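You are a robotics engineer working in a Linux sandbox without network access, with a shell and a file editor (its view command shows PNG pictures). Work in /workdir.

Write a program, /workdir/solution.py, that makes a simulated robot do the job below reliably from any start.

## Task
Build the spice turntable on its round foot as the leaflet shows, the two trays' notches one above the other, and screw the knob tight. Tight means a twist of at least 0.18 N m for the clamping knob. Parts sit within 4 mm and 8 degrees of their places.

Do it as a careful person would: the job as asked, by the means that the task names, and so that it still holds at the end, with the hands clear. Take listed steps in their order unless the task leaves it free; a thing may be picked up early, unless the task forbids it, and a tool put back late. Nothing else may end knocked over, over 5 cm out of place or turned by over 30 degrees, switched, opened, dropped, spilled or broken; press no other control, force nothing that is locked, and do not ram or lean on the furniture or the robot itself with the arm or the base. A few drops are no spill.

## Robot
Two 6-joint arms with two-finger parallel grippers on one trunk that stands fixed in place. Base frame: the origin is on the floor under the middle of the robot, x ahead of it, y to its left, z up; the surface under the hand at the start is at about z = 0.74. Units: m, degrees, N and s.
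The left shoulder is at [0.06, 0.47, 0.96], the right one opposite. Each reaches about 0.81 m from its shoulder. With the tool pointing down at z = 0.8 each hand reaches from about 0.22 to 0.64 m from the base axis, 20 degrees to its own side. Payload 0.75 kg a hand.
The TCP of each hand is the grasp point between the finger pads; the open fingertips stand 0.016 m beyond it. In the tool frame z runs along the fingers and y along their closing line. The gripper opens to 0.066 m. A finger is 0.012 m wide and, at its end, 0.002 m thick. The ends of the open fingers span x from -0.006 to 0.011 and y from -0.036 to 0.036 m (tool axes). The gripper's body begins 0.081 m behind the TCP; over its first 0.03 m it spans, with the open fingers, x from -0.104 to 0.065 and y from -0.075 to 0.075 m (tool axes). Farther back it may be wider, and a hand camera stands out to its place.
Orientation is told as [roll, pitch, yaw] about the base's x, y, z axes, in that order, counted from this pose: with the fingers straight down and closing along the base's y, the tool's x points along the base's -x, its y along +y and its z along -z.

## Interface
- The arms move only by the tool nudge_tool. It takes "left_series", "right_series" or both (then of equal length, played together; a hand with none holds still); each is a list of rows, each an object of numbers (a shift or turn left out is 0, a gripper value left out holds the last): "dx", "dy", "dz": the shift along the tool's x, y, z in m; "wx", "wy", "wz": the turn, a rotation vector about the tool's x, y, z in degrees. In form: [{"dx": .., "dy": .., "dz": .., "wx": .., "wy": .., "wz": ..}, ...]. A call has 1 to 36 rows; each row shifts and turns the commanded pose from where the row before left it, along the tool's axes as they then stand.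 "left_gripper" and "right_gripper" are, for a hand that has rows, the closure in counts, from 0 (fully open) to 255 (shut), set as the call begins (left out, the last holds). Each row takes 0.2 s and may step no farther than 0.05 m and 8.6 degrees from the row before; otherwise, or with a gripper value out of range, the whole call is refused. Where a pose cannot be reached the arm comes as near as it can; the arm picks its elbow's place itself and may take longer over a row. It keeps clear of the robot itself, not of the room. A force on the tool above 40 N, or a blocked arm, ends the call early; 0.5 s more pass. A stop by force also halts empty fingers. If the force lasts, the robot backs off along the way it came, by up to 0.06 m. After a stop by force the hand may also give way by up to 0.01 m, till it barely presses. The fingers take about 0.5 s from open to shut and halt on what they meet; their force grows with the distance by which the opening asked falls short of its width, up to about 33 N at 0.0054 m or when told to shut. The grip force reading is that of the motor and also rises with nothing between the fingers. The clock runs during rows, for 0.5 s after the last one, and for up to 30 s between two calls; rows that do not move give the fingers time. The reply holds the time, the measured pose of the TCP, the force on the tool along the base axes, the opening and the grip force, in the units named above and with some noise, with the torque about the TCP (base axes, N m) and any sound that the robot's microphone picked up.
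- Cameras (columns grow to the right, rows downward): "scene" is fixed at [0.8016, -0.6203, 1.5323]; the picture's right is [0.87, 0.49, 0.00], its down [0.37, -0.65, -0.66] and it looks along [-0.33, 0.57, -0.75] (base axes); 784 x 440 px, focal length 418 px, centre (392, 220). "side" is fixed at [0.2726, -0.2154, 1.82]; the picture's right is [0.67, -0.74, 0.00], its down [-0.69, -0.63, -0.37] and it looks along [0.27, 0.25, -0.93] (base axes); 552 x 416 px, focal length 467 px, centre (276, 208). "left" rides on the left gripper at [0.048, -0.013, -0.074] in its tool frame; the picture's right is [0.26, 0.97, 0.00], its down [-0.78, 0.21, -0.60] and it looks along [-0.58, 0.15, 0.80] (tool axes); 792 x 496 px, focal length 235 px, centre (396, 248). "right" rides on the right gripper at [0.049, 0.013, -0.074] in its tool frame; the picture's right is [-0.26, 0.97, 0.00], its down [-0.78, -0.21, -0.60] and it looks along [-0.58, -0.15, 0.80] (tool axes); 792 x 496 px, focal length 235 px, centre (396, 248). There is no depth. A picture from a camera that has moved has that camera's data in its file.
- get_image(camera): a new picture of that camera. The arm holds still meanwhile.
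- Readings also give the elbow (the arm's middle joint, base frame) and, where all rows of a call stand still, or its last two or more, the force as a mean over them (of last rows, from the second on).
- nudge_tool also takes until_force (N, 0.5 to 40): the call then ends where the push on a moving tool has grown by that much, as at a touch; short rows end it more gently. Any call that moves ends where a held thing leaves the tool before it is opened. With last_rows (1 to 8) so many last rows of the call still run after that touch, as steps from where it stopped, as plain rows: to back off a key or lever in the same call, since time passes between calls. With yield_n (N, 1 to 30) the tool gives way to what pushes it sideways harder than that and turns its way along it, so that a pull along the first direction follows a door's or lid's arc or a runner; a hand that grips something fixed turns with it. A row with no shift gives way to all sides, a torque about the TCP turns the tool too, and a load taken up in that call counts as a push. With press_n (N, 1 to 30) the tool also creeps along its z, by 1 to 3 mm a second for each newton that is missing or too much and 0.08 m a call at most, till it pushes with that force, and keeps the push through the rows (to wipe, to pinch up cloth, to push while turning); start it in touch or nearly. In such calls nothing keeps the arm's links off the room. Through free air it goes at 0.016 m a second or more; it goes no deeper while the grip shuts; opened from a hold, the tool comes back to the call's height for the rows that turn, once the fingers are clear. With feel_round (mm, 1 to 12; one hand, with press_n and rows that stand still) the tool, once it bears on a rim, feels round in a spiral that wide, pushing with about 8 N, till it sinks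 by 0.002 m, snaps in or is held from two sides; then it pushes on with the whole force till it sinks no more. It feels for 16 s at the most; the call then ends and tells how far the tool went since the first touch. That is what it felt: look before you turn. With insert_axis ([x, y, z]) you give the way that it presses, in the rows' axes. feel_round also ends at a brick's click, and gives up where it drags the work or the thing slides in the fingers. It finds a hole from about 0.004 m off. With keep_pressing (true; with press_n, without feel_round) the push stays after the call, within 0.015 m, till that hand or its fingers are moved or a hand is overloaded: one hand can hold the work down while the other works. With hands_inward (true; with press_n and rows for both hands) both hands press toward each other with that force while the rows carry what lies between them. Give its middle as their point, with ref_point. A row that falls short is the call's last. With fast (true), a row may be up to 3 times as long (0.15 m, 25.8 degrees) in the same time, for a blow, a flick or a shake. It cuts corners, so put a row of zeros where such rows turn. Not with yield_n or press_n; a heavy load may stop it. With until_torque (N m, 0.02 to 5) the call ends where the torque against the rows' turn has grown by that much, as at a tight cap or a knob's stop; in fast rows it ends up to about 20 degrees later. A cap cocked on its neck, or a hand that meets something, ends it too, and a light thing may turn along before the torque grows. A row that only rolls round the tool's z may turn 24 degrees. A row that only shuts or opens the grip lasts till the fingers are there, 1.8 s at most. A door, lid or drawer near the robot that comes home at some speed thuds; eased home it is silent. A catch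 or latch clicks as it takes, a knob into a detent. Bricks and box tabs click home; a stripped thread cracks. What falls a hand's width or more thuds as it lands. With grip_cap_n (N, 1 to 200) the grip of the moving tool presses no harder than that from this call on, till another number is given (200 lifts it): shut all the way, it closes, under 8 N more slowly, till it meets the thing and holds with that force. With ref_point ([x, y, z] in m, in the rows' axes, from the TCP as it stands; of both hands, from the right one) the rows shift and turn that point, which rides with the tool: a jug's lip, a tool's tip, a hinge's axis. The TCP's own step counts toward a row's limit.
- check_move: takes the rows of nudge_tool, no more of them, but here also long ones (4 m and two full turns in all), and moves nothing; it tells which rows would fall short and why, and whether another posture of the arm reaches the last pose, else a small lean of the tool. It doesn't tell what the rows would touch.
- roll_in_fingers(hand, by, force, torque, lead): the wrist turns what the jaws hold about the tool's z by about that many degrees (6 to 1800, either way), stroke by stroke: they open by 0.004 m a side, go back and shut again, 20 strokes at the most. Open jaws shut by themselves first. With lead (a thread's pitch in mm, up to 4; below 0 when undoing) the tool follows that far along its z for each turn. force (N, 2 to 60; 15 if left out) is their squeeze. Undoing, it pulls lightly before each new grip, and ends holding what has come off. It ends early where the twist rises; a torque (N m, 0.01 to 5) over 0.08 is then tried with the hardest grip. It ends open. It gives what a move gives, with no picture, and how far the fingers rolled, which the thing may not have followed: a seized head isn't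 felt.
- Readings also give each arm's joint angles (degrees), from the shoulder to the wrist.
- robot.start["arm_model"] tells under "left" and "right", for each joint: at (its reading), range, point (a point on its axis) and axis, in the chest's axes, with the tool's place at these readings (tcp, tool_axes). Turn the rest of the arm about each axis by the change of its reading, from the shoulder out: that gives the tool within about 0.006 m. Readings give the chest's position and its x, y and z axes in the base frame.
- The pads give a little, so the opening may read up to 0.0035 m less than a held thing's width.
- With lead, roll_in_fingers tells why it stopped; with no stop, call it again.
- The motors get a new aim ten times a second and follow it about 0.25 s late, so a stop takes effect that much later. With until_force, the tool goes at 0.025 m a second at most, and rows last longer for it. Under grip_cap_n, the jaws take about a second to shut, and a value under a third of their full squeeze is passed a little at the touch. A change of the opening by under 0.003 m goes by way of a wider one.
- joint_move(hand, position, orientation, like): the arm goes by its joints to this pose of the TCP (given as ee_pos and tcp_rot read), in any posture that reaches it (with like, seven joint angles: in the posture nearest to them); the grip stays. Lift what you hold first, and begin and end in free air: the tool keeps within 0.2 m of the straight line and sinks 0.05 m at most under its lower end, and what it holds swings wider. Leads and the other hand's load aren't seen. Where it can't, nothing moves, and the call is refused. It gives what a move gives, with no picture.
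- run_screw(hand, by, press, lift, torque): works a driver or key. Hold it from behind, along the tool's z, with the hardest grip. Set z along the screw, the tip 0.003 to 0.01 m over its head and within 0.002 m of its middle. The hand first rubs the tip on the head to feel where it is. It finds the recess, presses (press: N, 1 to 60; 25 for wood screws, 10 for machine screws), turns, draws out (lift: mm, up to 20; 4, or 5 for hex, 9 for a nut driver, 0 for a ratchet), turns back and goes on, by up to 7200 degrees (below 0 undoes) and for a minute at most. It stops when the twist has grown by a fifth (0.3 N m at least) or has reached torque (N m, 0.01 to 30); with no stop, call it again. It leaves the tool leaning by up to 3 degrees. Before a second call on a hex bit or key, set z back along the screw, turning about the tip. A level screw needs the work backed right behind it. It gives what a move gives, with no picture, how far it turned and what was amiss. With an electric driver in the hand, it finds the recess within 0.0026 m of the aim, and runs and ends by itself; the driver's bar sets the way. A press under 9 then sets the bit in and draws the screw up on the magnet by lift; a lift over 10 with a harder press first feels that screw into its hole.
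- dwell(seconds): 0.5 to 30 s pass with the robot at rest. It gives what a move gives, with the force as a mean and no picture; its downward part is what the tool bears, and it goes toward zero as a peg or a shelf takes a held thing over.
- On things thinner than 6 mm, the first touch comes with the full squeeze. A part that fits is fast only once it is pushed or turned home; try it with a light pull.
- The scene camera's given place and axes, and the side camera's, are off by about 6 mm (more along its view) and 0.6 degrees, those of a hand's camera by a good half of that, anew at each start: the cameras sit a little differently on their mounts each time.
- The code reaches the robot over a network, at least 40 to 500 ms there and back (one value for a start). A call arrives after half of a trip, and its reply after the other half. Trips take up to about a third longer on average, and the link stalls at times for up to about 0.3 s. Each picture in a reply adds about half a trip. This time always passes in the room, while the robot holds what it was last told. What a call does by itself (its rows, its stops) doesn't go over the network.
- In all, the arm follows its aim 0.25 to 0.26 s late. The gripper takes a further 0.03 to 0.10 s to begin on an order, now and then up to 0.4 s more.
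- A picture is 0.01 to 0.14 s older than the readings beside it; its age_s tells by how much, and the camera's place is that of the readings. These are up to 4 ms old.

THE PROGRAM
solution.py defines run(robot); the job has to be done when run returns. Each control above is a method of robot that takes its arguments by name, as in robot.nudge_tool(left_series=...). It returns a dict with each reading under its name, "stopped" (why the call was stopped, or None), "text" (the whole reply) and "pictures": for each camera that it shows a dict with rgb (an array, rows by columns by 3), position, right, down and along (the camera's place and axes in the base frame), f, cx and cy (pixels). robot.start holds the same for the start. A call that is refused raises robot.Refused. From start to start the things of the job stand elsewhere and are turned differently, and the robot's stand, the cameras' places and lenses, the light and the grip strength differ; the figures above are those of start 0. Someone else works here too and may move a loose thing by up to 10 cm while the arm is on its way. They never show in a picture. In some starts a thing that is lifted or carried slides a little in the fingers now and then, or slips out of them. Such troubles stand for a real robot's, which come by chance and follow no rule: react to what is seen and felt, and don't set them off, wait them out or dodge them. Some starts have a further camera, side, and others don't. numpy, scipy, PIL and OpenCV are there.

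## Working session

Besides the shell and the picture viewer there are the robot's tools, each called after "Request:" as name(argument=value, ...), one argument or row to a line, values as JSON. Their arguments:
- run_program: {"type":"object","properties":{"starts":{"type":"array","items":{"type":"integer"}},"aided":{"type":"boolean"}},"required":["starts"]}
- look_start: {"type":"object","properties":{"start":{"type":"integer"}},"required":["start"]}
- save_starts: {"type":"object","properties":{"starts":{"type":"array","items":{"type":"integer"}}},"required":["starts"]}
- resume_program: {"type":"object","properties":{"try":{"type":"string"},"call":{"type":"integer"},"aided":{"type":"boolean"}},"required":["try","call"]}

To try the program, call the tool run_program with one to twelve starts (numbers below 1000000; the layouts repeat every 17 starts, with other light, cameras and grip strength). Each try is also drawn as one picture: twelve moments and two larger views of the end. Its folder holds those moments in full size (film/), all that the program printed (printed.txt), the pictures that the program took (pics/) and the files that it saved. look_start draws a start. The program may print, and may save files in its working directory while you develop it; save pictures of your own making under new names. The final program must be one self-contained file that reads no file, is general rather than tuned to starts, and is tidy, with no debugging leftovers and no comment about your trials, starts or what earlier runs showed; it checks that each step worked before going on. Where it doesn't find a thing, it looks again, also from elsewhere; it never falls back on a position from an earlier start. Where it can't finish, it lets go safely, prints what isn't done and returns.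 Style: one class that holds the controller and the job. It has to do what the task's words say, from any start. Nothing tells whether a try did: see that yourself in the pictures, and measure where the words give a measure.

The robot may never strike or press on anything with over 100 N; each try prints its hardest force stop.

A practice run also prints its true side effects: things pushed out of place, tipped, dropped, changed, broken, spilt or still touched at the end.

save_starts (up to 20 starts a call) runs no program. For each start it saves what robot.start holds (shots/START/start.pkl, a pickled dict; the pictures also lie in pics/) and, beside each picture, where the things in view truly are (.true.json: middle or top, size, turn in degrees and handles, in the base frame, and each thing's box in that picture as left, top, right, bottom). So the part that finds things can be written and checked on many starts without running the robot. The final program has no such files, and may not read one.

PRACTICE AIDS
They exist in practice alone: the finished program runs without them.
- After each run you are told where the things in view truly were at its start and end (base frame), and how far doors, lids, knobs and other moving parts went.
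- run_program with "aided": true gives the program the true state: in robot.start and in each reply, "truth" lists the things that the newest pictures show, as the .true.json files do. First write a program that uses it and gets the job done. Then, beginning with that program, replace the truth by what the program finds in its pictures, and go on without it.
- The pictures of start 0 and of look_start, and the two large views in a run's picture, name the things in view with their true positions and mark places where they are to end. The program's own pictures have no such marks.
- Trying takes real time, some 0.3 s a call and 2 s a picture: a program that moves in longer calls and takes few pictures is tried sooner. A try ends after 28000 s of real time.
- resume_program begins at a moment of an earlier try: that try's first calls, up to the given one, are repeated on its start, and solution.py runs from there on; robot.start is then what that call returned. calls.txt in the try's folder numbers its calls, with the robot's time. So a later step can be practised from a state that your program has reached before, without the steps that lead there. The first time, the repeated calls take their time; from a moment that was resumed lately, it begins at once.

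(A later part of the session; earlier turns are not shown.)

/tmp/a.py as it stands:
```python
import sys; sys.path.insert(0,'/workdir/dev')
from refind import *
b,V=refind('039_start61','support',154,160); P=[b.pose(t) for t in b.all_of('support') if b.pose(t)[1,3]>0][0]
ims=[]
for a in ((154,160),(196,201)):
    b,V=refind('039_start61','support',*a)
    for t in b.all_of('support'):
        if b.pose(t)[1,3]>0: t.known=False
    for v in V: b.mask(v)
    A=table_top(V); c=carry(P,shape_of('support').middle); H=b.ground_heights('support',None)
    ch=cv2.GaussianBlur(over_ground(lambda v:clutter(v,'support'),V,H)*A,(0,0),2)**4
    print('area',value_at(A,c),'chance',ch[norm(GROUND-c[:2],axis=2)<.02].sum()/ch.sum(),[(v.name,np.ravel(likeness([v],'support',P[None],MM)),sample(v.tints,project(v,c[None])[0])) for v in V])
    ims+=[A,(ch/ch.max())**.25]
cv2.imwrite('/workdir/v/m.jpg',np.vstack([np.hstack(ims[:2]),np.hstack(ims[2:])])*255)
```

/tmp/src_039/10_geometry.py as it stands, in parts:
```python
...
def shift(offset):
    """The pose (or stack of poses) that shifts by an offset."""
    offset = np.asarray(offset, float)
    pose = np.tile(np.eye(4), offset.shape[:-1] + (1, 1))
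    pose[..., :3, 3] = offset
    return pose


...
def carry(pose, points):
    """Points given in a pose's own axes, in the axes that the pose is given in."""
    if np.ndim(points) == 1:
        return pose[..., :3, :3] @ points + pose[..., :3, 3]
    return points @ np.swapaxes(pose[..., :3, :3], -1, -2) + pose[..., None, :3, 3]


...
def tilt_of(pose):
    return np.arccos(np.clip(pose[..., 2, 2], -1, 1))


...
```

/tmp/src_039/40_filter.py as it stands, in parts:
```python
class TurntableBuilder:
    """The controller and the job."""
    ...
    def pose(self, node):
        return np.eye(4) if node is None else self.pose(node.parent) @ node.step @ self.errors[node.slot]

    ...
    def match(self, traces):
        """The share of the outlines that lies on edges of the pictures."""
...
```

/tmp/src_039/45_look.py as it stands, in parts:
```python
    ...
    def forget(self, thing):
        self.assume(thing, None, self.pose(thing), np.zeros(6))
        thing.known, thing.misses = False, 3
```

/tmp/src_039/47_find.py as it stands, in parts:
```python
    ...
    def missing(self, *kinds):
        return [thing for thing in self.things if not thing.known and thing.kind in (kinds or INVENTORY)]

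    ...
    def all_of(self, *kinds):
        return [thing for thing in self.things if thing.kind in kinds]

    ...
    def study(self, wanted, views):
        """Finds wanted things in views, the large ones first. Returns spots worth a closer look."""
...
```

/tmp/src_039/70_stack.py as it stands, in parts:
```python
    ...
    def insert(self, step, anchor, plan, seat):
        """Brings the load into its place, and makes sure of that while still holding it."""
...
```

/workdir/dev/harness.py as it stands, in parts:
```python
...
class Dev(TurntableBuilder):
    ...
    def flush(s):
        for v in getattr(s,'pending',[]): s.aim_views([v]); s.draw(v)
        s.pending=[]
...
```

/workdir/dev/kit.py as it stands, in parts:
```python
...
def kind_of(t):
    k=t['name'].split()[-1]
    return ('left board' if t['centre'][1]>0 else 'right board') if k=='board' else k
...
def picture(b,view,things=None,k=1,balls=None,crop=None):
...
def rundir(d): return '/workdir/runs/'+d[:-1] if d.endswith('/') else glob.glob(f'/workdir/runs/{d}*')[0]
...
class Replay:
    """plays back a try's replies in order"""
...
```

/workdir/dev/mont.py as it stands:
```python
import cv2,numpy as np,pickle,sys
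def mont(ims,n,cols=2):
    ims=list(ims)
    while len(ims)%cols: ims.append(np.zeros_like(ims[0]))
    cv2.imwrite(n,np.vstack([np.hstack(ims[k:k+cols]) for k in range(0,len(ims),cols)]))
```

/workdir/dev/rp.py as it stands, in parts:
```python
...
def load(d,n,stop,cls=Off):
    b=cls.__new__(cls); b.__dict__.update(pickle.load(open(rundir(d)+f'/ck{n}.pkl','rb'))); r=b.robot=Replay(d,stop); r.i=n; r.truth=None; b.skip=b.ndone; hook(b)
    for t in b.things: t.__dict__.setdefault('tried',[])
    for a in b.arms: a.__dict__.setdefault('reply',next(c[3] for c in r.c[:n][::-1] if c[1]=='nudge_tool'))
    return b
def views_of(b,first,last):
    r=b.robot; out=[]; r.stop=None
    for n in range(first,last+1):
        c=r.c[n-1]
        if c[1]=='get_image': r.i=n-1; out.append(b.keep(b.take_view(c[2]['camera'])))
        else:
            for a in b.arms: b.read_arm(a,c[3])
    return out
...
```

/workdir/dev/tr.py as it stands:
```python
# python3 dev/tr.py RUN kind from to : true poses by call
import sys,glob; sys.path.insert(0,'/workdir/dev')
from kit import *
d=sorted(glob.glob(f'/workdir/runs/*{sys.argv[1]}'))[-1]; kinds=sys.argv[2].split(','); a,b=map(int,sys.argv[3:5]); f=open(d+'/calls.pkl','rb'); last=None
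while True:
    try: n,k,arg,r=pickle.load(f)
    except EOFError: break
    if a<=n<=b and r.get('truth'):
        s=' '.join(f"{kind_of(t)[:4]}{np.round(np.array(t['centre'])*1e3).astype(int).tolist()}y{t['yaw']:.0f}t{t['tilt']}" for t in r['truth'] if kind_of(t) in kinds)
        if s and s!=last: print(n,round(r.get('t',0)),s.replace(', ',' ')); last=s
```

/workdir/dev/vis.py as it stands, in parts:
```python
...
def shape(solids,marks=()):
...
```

View /workdir/v/m.jpg

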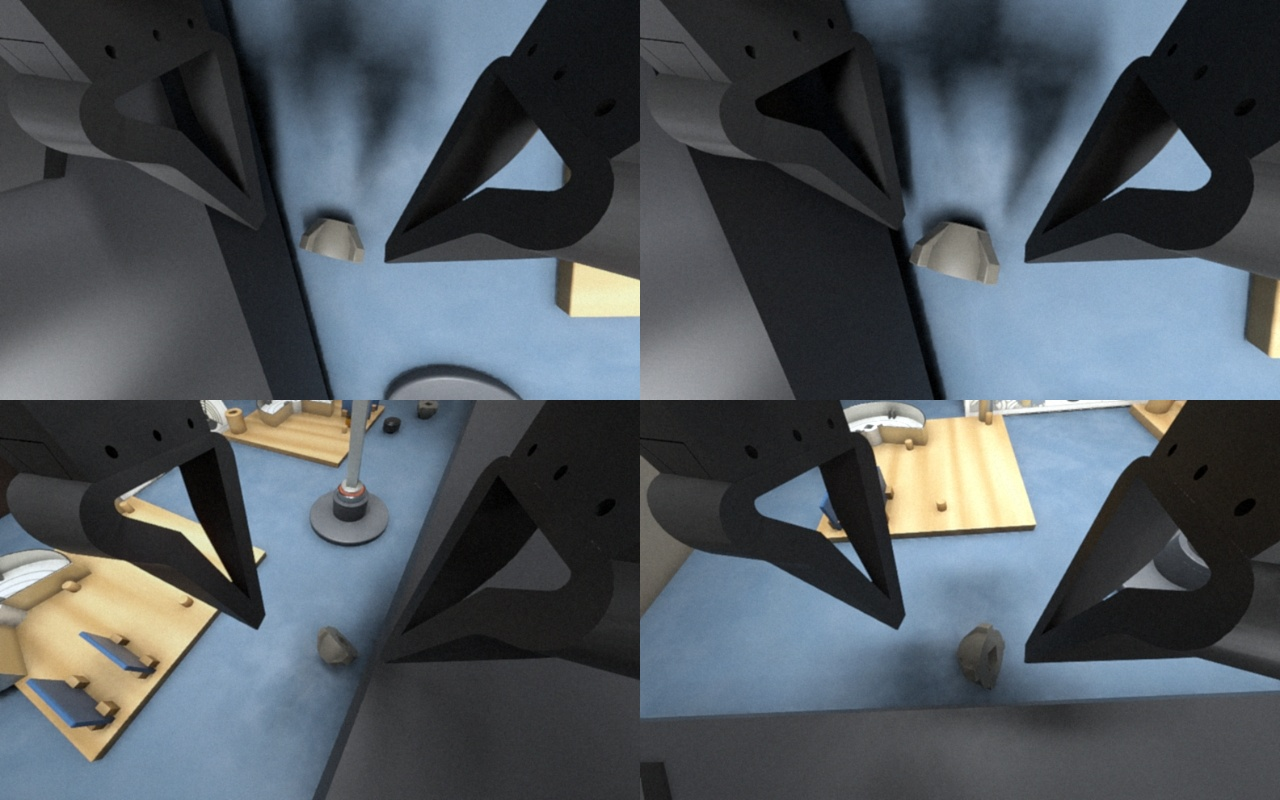

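```bash
cd /workdir && export OMP_NUM_THREADS=1; sed -i 's/project(v,c\[None\])/project(v,c[None,None])/' /tmp/a.py; python3 /tmp/a.py | sed 's/array//g; s/, dtype=float32//g'
```

```text
039_start61/ support 154 160 e4t63 T62
039_start61/ support 154 160 e4t63 T62
area 0.86747545 chance 0.045213763 [('left', ([0.13, 0.44]), ([[[-0.43,  0.4 ,  0.01]]])), ('left', ([0., 0.]), ([[[-0.04,  0.41,  0.01]]])), ('scene', ([0.06, 0.87]), ([[[-0.38,  0.36,  0.01]]])), ('side', ([0.08, 0.92]), ([[[-0.39,  0.2 , -0.01]]]))]
039_start61/ support 196 201 MISSING
area 0.86747545 chance 0.032076698 [('left', ([0.09, 0.42]), ([[[-0.2 ,  0.32, -0.02]]])), ('left', ([0.06, 0.21]), ([[[-0.71,  0.37,  0.  ]]])), ('scene', ([0.03, 0.42]), ([[[-0.64,  0.34,  0.01]]])), ('side', ([0.05, 0.39]), ([[[-0.86,  0.31,  0.  ]]]))][ WARN:0@8.578] global loadsave.cpp:1063 imwrite_ Unsupported depth image for selected encoder is fallbacked to CV_8U.
```

```bash
cd /workdir && cat dev/det.sh; cat dev/f1.py | head -40; grep -h "## study" runs/03[3-9]*/out.txt | grep -c MISSING; for d in runs/03[3-9]*; do grep -H "## study" $d/out.txt | grep -v "righ:" | sed 's/runs.//; s/.out.txt:/ /; s/ [0-9]*s\] ## study [01]*//; s/\[//' | awk '{printf "%s%s", (NR==1?$1" ":""), " |"; for(i=2;i<=NF;i++) printf " %s",$i} END{if(NR)print ""}'; done | cut -c1-330
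```

```text
export OMP_NUM_THREADS=1; (python3 dev/f2.py 0 0 1 2 5 7 9 >/tmp/a.txt 2>&1 & python3 dev/f2.py 0 11 12 14 15 16 27 > /tmp/b.txt 2>&1; wait); cat /tmp/a.txt /tmp/b.txt | sed 's/0\././g; s/[()]//g; s/divi:[^ M]* //g; s/.True, True.//'
from kit import *
def truths(r):
    out=list(r.start['truth'])
    for c in r.c:
        for t in c[3].get('truth') or []:
            if not any(o['name']==t['name'] and norm(np.subtract(o['centre'],t['centre']))<.005 for o in out): out.append(t)
    return out
def err(T,kind,pose):
    ts=[t for t in T if kind_of(t)==kind]
    if not ts: return np.round(pose[:3,3],3).tolist(),round(yaw_of(pose)/DEG)
    c=carry(pose,shape_of(kind).middle); t=min(ts,key=lambda t:norm(c-t['centre']))
    return round(norm(c-t['centre'])*1e3),round(wrap(yaw_of(pose)/DEG-t['yaw'],360/(PARTS[kind].repeats if kind in PARTS else 1)))
if __name__=='__main__':
  for s in sys.argv[1:]:
    r=Replay(f'032_start{s}/'); T=truths(r); b=TurntableBuilder(r)
    views=[b.keep(b.take_view('scene',r.start['pictures']['scene']))]
    for a in b.arms: b.read_arm(a,r.reply(19))
    views.append(b.keep(b.take_view('scene',r.reply(21)['pictures']['scene'])))
    for v in views: b.mask(v)
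    H=b.ground_heights(); C=over_ground(clutter,views,H); W=over_ground(wood,views,H); print('\n==',s,end=' ')
    for kind in('right board','left board','leaflet','tray','foot'):
        t=time.time(); P,S=b.candidates(kind,views,H,W*(GROUND[...,1]*(1 if 'left' in kind else -1)>0) if 'board' in kind else C,False); print(kind[:5],[(err(T,kind,p),round(float(x),2)) for p,x in zip(P[:2],S)],end=' ')
120
033_start21  | 81 divi:e3
033_start22  | 178 pole:MISSING | 194 pole:MISSING | 204 pole:e3t106T106 | 422 tube:MISSING | 440 tube:MISSING | 450 tube:MISSING | 460 tube:MISSING | 478 tube:MISSING | 488 tube:MISSING | 498 tube:MISSING | 511 tube:MISSING | 529 tube:MISSING | 539 tube:MISSING | 549 tube:MISSING | 567 tube:MISSING | 577 tube:MISSING | 587 tube
033_start34  | 275 divi:e4 | 553 knob:e5
034_start35  | 95 foot:e4 | 174 bear:e1 | 526 divi:e6 | 601 divi:MISSING | 619 divi:MISSING | 637 divi:MISSING | 655 divi:MISSING | 673 divi:e3t67T105
034_start36  | 92 foot:e4 | 105 foot:e4 | 131 foot:e4 | 162 foot:e4
034_start41  | 429 divi:e341T6 | 442 divi:e3
035_start37  | 59 coll:e6
035_start38  | 156 pole:e4t93T92 | 248 tray:e3t7T7 | 266 tray:e4t7T7 | 345 divi:MISSING | 363 divi:e4t180 | 587 divi:MISSING | 606 divi:MISSING | 624 divi:e401t1
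035_start39  | 173 pole:e6t93T92 | 295 divi:e7t90T89 | 327 divi:MISSING | 345 divi:MISSING | 359 divi:MISSING | 373 divi:MISSING | 391 divi:MISSING | 405 divi:MISSING | 419 divi:MISSING | 425 divi:MISSING | 443 divi:e8t89T91 | 474 divi:MISSING | 492 divi:e6t90T89 | 524 divi:MISSING | 543 divi:MISSING | 557 divi:MISSING | 571 div
035_start46  | 511 knob:e11t10T10
035_start50  | 108 pole:MISSING | 127 pole:e1t94T94 | 489 coll:e2
037_start36  | 137 bear:e2 | 356 tube:e3t90T91 | 431 tray:e3t6T6 | 439 tray:e2t6T6 | 447 tray:e2t6T6 | 455 tray:e2t6T6 | 463 tray:e2t6T6 | 471 tray:e2t6T6 | 479 tray:e2t6T6 | 487 tray:e2t6T6 | 495 tray:e2t6T6
037_start37  | 448 divi:e4t90T88
037_start58  | 48 knob:e2
037_start64  | 81 supp:e3
039_start53  | 208 divi:MISSING | 226 divi:e4 | 417 tray:e5t7T6
039_start57  | 133 divi:MISSING | 151 divi:e4 | 236 divi:MISSING | 254 divi:MISSING | 264 divi:e3
039_start59  | 373 divi:MISSING | 391 divi:e4
039_start61  | 160 supp:MISSING | 178 supp:e4t63T62 | 201 supp:MISSING | 219 supp:MISSING | 243 supp:MISSING | 261 supp:MISSING
039_start62  | 89 foot:e3 | 109 tube:e3t103T77 | 445 divi:MISSING | 463 divi:MISSING | 473 divi:MISSING | 483 divi:MISSING | 501 divi:MISSING | 511 divi:MISSING | 521 divi:MISSING | 527 divi:MISSING | 545 divi:MISSING | 555 divi:MISSING | 565 divi:MISSING | 583 divi:e4
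039_start66  | 488 coll:e4
```

```bash
cd /workdir && export OMP_NUM_THREADS=1; python3 dev/tr.py 039_start62 divider 425 446 | tail -3 | cut -c1-200; python3 dev/refind.py 039_start62 divider 439 445 v;  python3 dev/tr.py 039_start57 divider 220 237 | tail -2| cut -c1-200; python3 dev/refind.py 039_start57 divider 230 236 v; python3 - <<'E'
import sys; sys.path.insert(0,'/workdir/dev')
from kit import *
ims=[]
for d,a in (('039_start62/',439),('039_start57/',230)):
    R=Replay(d); ims+=[cv2.resize(cv2.imread(R.files[n])[::-1,::-1],(560,350)) for n in sorted(R.files) if n>=a][:2]
mont(ims,'/workdir/v/m.jpg',2)
E
```

```text
425 609 divi[480 405 771]y0t0 divi[480 460 771]y0t0 divi[286 -93 851]y69t0 divi[363 -58 851]y158t0
426 612 divi[480 405 771]y0t0 divi[480 460 771]y0t0 divi[286 -94 851]y69t0 divi[363 -58 851]y158t0
  divider [ 0.41 -0.11  0.76] 0 -> 0 0.32 False [0.09 0.49]
  divider [0.77 0.63 0.76] 0 -> 0 0.14 False [0.05 0.39]
  divider [0.48 0.41 0.77] 1 -> 1 0.78 False [0.05 0.21]
  divider [0.48 0.41 0.77] 1 -> 1 0.78 True [0.05 0.22]
039_start62/ divider 439 445 e4 T1
220 0 divi[437 393 771]y4t0 divi[432 448 771]y4t0 divi[480 -285 771]y0t0 divi[480 -340 771]y0t0
  divider [ 0.64 -0.41  0.76] 0 -> 0 0.24 False [0.08 0.47]
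  divider [ 0.65 -0.43  0.76] 0 -> 0 0.26 False [0.07 0.47]
  divider [ 0.48 -0.28  0.77] 1 -> 1 0.0 False [0.01 0.29]
  divider [ 0.74 -0.44  0.76] 22 -> 22 0.44 False [0.11 0.6 ]
  divider [ 0.71 -0.44  0.77] 23 -> 23 0.41 False [0.1  0.62]
  divider [ 0.41 -0.1   0.77] 14 -> 14 0.46 False [0.08 0.51]
  divider [ 0.41 -0.07  0.76] 10 -> 10 0.46 False [0.08 0.51]
  divider [ 0.18 -0.33  0.76] 4 -> 4 0.57 False [0.1  0.49]
  divider [0.12 0.41 0.84] 93 -> 93 0.37 False [0.09 0.23]
039_start57/ divider 230 236 MISSING
```

View /workdir/v/m.jpg

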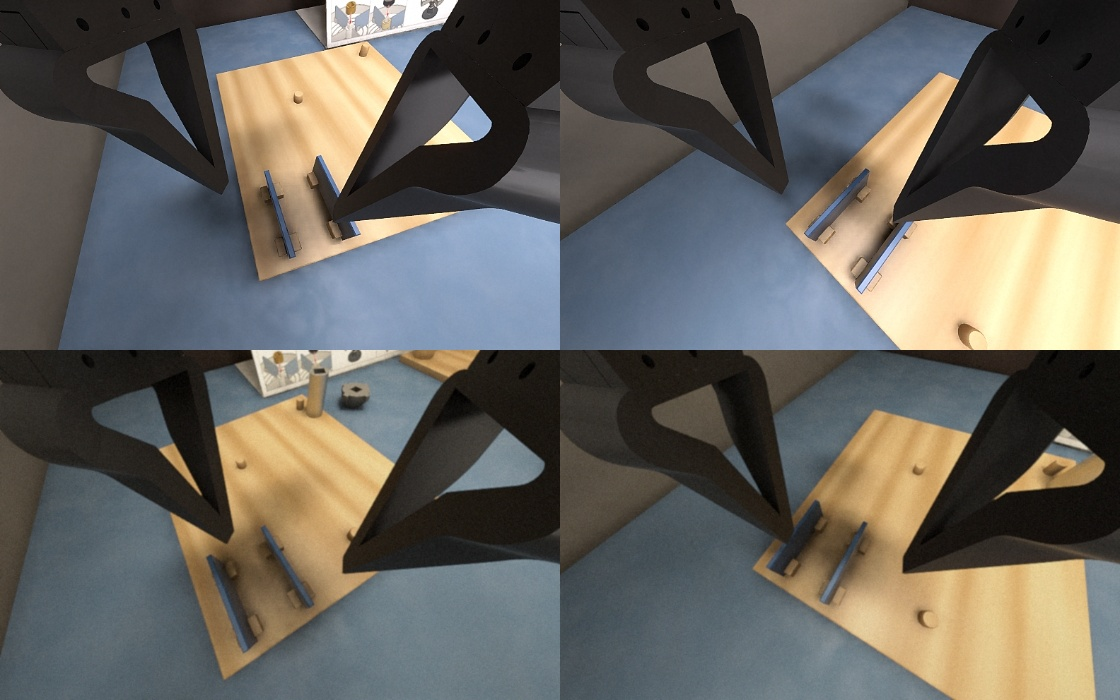

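```bash
cd /workdir && export OMP_NUM_THREADS=1; ./l 039_start62 425 436 | cut -c1-130; ./l 039_start57 219 227 | cut -c1-130;  grep -n "divi" runs/039_start62/out.txt | grep look | cut -d: -f2 | sed 's/ [0-9]*s\] look//' | head -40 | tr '\n' ' '; ls runs/039_start62/o043* runs/039_start57/o022*
```

```text
[425] push l 14 by [-0.1 -0 -40.5] err [0.2 -0.6 1] 0.2 F [4.1 -6.5 -1.3] w 33.1
[426] push l 9 by [-0.2 1 -21.7] err [0.1 -0.7 3.6] 0.9 F [3.2 -3.8 7.7] w 33.1
[427] push l 2 by [0.1 0.7 -3.5] err [0.1 -0.7 3.6] 1.0 F [2.8 -3.9 7.3] w 33.1
[428] look left 0 
[429] look right 7 
[429] fit stack 67 [0.2 0 0 -0.1 0 -1.6]
[429] fit tray 77 [72, 78] [-1.4 -0.8 -0.5 -1.6 0.7 -2.9]
[431] move l 3 by [15.3 13.8 28.3] err [1.1 1.1 3.9] 0.4 F [-0.7 -0.4 -0.8] w 56.2
[432] look left 1 
[433] look right 7 
[433] fit stack 69 [-0.1 0.2 0.2 0.1 0.1 0.1]
[433] fit tray 84 [85, 81] [-0 -0.1 0.3 -0.1 -0.4 1.7]
[433] ## seat upper tray tray[0 0 951]y160.0t0 tray[0 0 841]y159.0t0
[433] === done upper tray cpu 117
[433] # take divider left cost 0.8 lean 30 drop 0.0 [0.48 0.46 0.75]
[435] move l 27 by [117.6 490.6 -157.2] err [-6.4 -6.9 0.3] 1.4 F [2.1 0.3 -1.2] w 45.1
[436] look left 5 divi33
[436] fit divider 36 [28] [0 -0 0 0 0 0]
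[436] ### TROUBLE the divider is not where it was ['install', 'pick', 'take_hold', 'close_on', 'close_on']
[219] move l 3 by [-16.9 2.3 30.6] err [0.5 -1 3.7] 0.7 F [2.2 -4 -1.1] w 56.4
[220] look left 10 
[221] look right 9 
[221] fit stack 81 [-0.3 0.1 -0.2 0.2 0.5 0.7]
[221] fit tray 74 [76, 71] [0.2 -0.1 0.1 -0.2 0.1 -0.4]
[221] ## seat lower tray tray[0 0 841]y-54.0t0
[221] === done lower tray cpu 94
[221] # take divider left cost 1.2 lean 25 drop 0.0 [0.44 0.39 0.75]
[223] move l 21 by [117.2 425.7 -48.5] err [-2.4 -1.9 -0.8] 0.7 F [3.3 -0.1 -0.7] w 45.4
[224] look left 6 
[224] fit divider 53 [51] [0.2 0 0 0.2 -0 -0]
[225] move l 4 by [16.2 -3.5 -38.2] err [-2.3 -3.4 -0.8] 0.7 F [-1.9 1.1 0.8] w 45.4
[226] move l 1 by [2.3 3.4 0.8] err [-1.1 -0.4 -0.7] 0.2 F [-2.2 0.4 1] w 45.4
[227] look left 4 divi30 divi0 supp35
[227] fit divider 37 [28] [-0 0 -0 0 0 0]
[227] ### TROUBLE the divider is not where it was ['install', 'pick', 'take_hold', 'close_on', 'close_on']
[52 right 12 divi41 [58 right 13 divi27 [220 right 10 divi28 divi31 [222 right 8 divi37 [239 left 9 divi33 [436 left 5 divi33 runs/039_start57/o0220.jpg
runs/039_start57/o0221.jpg
runs/039_start57/o0224.jpg
runs/039_start57/o0227.jpg
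runs/039_start62/o0432.jpg
runs/039_start62/o0433.jpg
runs/039_start62/o0436.jpg
```

```bash
cd /workdir && python3 - <<'E'
import sys; sys.path.insert(0,'/workdir/dev')
from kit import *
ims=[]
for d,n in (('039_start62/',436),('039_start57/',227)):
    R=Replay(d); ims+=[cv2.resize(im[100:480,170:630],None,fx=1.3,fy=1.3) for im in (cv2.imread(R.files[n])[::-1,::-1],cv2.imread(rundir(d)+f'/o{n:04d}.jpg'))]
mont(ims,'/workdir/v/m.jpg',2)
E
```

```text
(no output)
```

View /workdir/v/m.jpg

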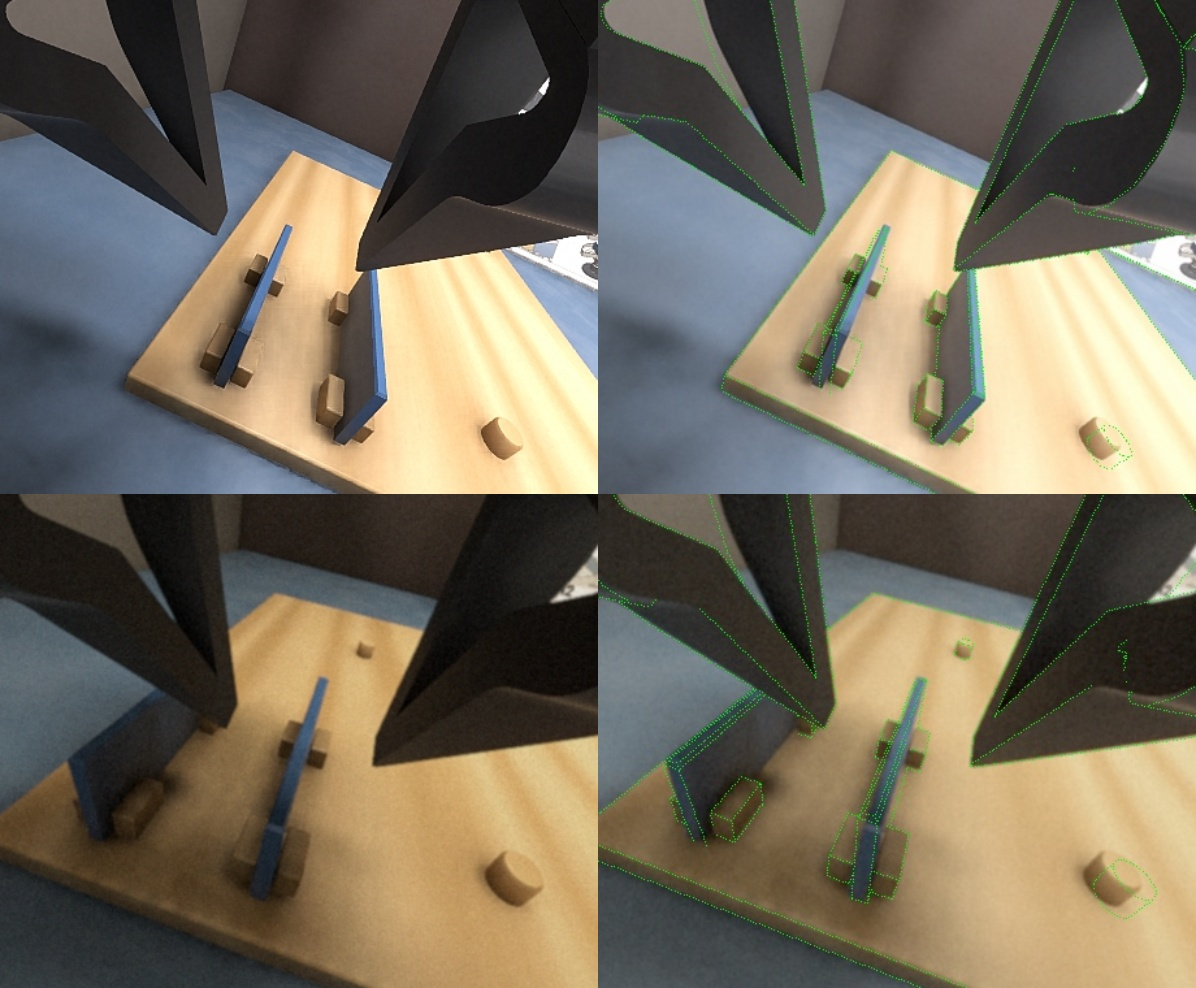

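```bash
cd /workdir && export OMP_NUM_THREADS=1; cat > dev/bench.py <<'E'
# python3 dev/bench.py PART OF : replays the re-search episodes
import sys,re; sys.path.insert(0,'/workdir/dev')
from refind import *
def episodes(pat):
    for d in sorted(glob.glob('/workdir/runs/'+pat)):
        take=None; ep=None; mark=0; drop=False
        if not os.path.exists(d+'/out.txt'): continue
        for l in open(d+'/out.txt'):
            m=re.match(r'\[(\d+) ',l)
            if not m: continue
            n=int(m[1])
            if '## study' in l:
                if 'righ:' in l: continue
                k=next(k for k in PARTS if k[:4]==l.split()[-1][:4])
                ep=ep or Record(d=os.path.basename(d)+'/',kind=k,first=mark+1,ends=[],at=take[1] if take and take[0]==k else None,drop=drop); ep.ends.append(n)
            elif '#' in l or '===' in l or 'look' in l:
                if ep: yield ep
                ep=None; mark=n; drop='left the tool' in l or 'slipped' in l
                if '# take' in l: take=(l.split('# take ')[1].split()[0],np.array(l.split('[')[-1].strip(']\n').split(),float))
                if '===' in l: take=None
def play(e,verbose=False,most=2):
    cks=[m for m in (int(f.split('ck')[-1][:-4]) for f in glob.glob(rundir(e.d)+'/ck*')) if 10<m<=e.first]
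    if not cks or e.kind in LARGE: return
    b=load(e.d,max(cks),None,D); b.verbose=verbose; ends=e.ends[:most]
    T=[t for c in b.robot.c[e.first+2:ends[-1]] for t in c[3].get('truth') or [] if kind_of(t)==e.kind]; L=[t for t in b.all_of(e.kind) if not t.built]
    if not T: return
    th=min(L,key=lambda t:norm(b.pose(t)[:3,3]-e.at)) if e.at is not None else max(L,key=lambda t:t.misses)
    if e.drop:
        c=b.robot.c[e.first-1]; th.step=shift(c[3][('left' if 'left_series' in c[2] else 'right')+'_ee_pos'])
    elif e.at is not None and norm(b.pose(th)[:3,3]-e.at)>.02: th.step=shift(e.at)
    b.forget(th); th.dropped=e.drop; V=[]; out=[]; t=time.time()
    for a,z in zip([e.first-1]+ends,ends):
        V+=views_of(b,a+1,z); sp=TurntableBuilder.study(b,[th],V)
        out.append(harness.err(T,e.kind,b.pose(th))+'T%d'%(tilt_of(b.pose(th))/DEG) if th.known else 'hint' if any(norm((s-u['centre'])[:2])<.03 for s in sp[:4] for u in T) else 'MISS')
        if th.known: break
    print(e.d[:3],e.d.split('start')[1][:-1],e.first,e.kind[:4],'drop'*e.drop,*out,f'{time.time()-t:.0f}s',end=' | '); sys.stdout.flush(); return b,V,T
if __name__=='__main__':
    if len(sys.argv[1])>2: [play(e,True,int(sys.argv[3])) for e in episodes(sys.argv[1]) if e.first==int(sys.argv[2])]
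    else:
        for e in list(episodes(os.environ.get('PAT','03[3-9]*')))[int(sys.argv[1])::int(sys.argv[2])]: play(e)
E
cat > dev/bench.sh <<'E'
export OMP_NUM_THREADS=1; cd /workdir; (python3 dev/bench.py 0 2 >/tmp/a.txt 2>&1 & python3 dev/bench.py 1 2 > /tmp/b.txt 2>&1; wait); cat /tmp/a.txt /tmp/b.txt | tr '|' '\n' | sed 's/^ //' | sort | tr '\n' '|'
E
bash dev/bench.sh
```

```text
033 22 177 pole  MISS e3t106T104 5s |033 22 417 tube  hint hint 7s |033 22 506 tube  MISS MISS 7s |033 22 595 tube  MISS MISS 7s |033 22 684 tube  MISS MISS 8s |033 34 270 divi  MISS 2s |033 34 548 knob  e6T0 1s |034 35 167 bear  e1T0 1s |034 35 519 divi drop e2t67T114 2s |034 35 594 divi  MISS hint 6s |034 41 422 divi drop e3T0 1s |034 41 435 divi  MISS 2s |035 38 148 pole drop e19t93T88 2s |035 38 337 divi drop e3t180T0 1s |035 38 580 divi drop MISS hint 15s |035 39 165 pole  e5t93T93 2s |035 39 288 divi  MISS 2s |035 39 318 divi  MISS MISS 7s |035 39 465 divi  MISS MISS 7s |035 39 517 divi  MISS MISS 7s |035 46 502 knob  e11t10T10 1s |035 50 105 pole  MISS hint 5s |035 50 481 coll  e2T0 1s |037 36 129 bear drop e1T0 1s |037 36 348 tube drop e3t90T88 2s |037 37 440 divi drop hint 4s |039 53 203 divi  MISS e4T0 4s |039 57 127 divi  MISS hint 7s |039 57 228 divi  hint MISS 6s |039 59 365 divi drop MISS e4T0 6s |039 61 152 supp drop e4t63T62 2s |039 61 192 supp  e4t63T63 2s |039 61 236 supp  e5t63T58 2s |039 62 437 divi  hint MISS 6s |039 66 480 coll drop e4T0 1s |
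```

```bash
cd /workdir && export OMP_NUM_THREADS=1; cat > /tmp/b.py <<'E'
import sys; sys.path.insert(0,'/workdir/dev')
from bench import *
ims=[]
for pat,f in (('039_start53',203),('039_start57',127),('039_start59',365),('033_start34',270),('034_start35',594),('035_start39',288),('037_start37',440),('035_start50',105)):
    e=next(e for e in episodes(pat) if e.first==f); b,V,T=play(e,False,1); th=(b.missing(e.kind) or [None])[0]
    U={tuple(t['centre']):t for t in T if not any(o.known and norm(carry(b.pose(o),o.shape.middle)-t['centre'])<.012 for o in b.all_of(e.kind))}
    print('\n   last',th and b.pose(th)[:3,3],e.at,[(t['centre'],t['yaw'],t['tilt']) for t in U.values()])
    for t in list(U.values())[-1:]:
        for v in V[:2]: ims.append(picture(b,v,k=1,crop=(t['centre'],240,200)))
mont(ims,'/workdir/v/m.jpg',4)
E
python3 /tmp/b.py | cut -c1-250
```

```text
039 53 203 divi  MISS 1s | 
   last [ 0.54 -0.4   0.75] None [([0.53, -0.39, 0.771], 0.0, 0)]
039 57 127 divi  MISS 2s | 
   last [ 0.77 -0.44  0.75] None [([0.48, -0.34, 0.771], 0.0, 0)]
039 59 365 divi drop MISS 4s | 
   last [0.11 0.43 0.84] [ 0.48 -0.33  0.75] [([0.481, -0.336, 0.771], 0.0, 0)]
033 34 270 divi  MISS 2s | 
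   last [0.37 0.01 0.76] None [([0.48, -0.34, 0.771], 0.0, 0)]
034 35 594 divi  MISS 2s | 
   last [ 0.3  -0.12  0.74] [0.43 0.47 0.75] [([0.253, 0.002, 0.851], -31.0, 0), ([0.253, -0.002, 0.961], -27.0, 0), ([0.275, -0.082, 0.851], 60.0, 0), ([0.449, -0.31, 0.761], -3.0, 67)]
035 39 288 divi  MISS 2s | 
   last [ 0.36 -0.21  0.76] [ 0.43 -0.28  0.75] [([0.268, -0.022, 0.84], 12.0, 90)]
037 37 440 divi drop hint 4s | 
   last [0.19 0.48 0.74] [0.47 0.47 0.75] [([0.628, 0.234, 0.754], -13.0, 90)]
035 50 105 pole  MISS 0s | 
   last [ 0.48 -0.61  0.75] [ 0.48 -0.61  0.75] [([0.508, -0.52, 0.751], -16.0, 94)]
```

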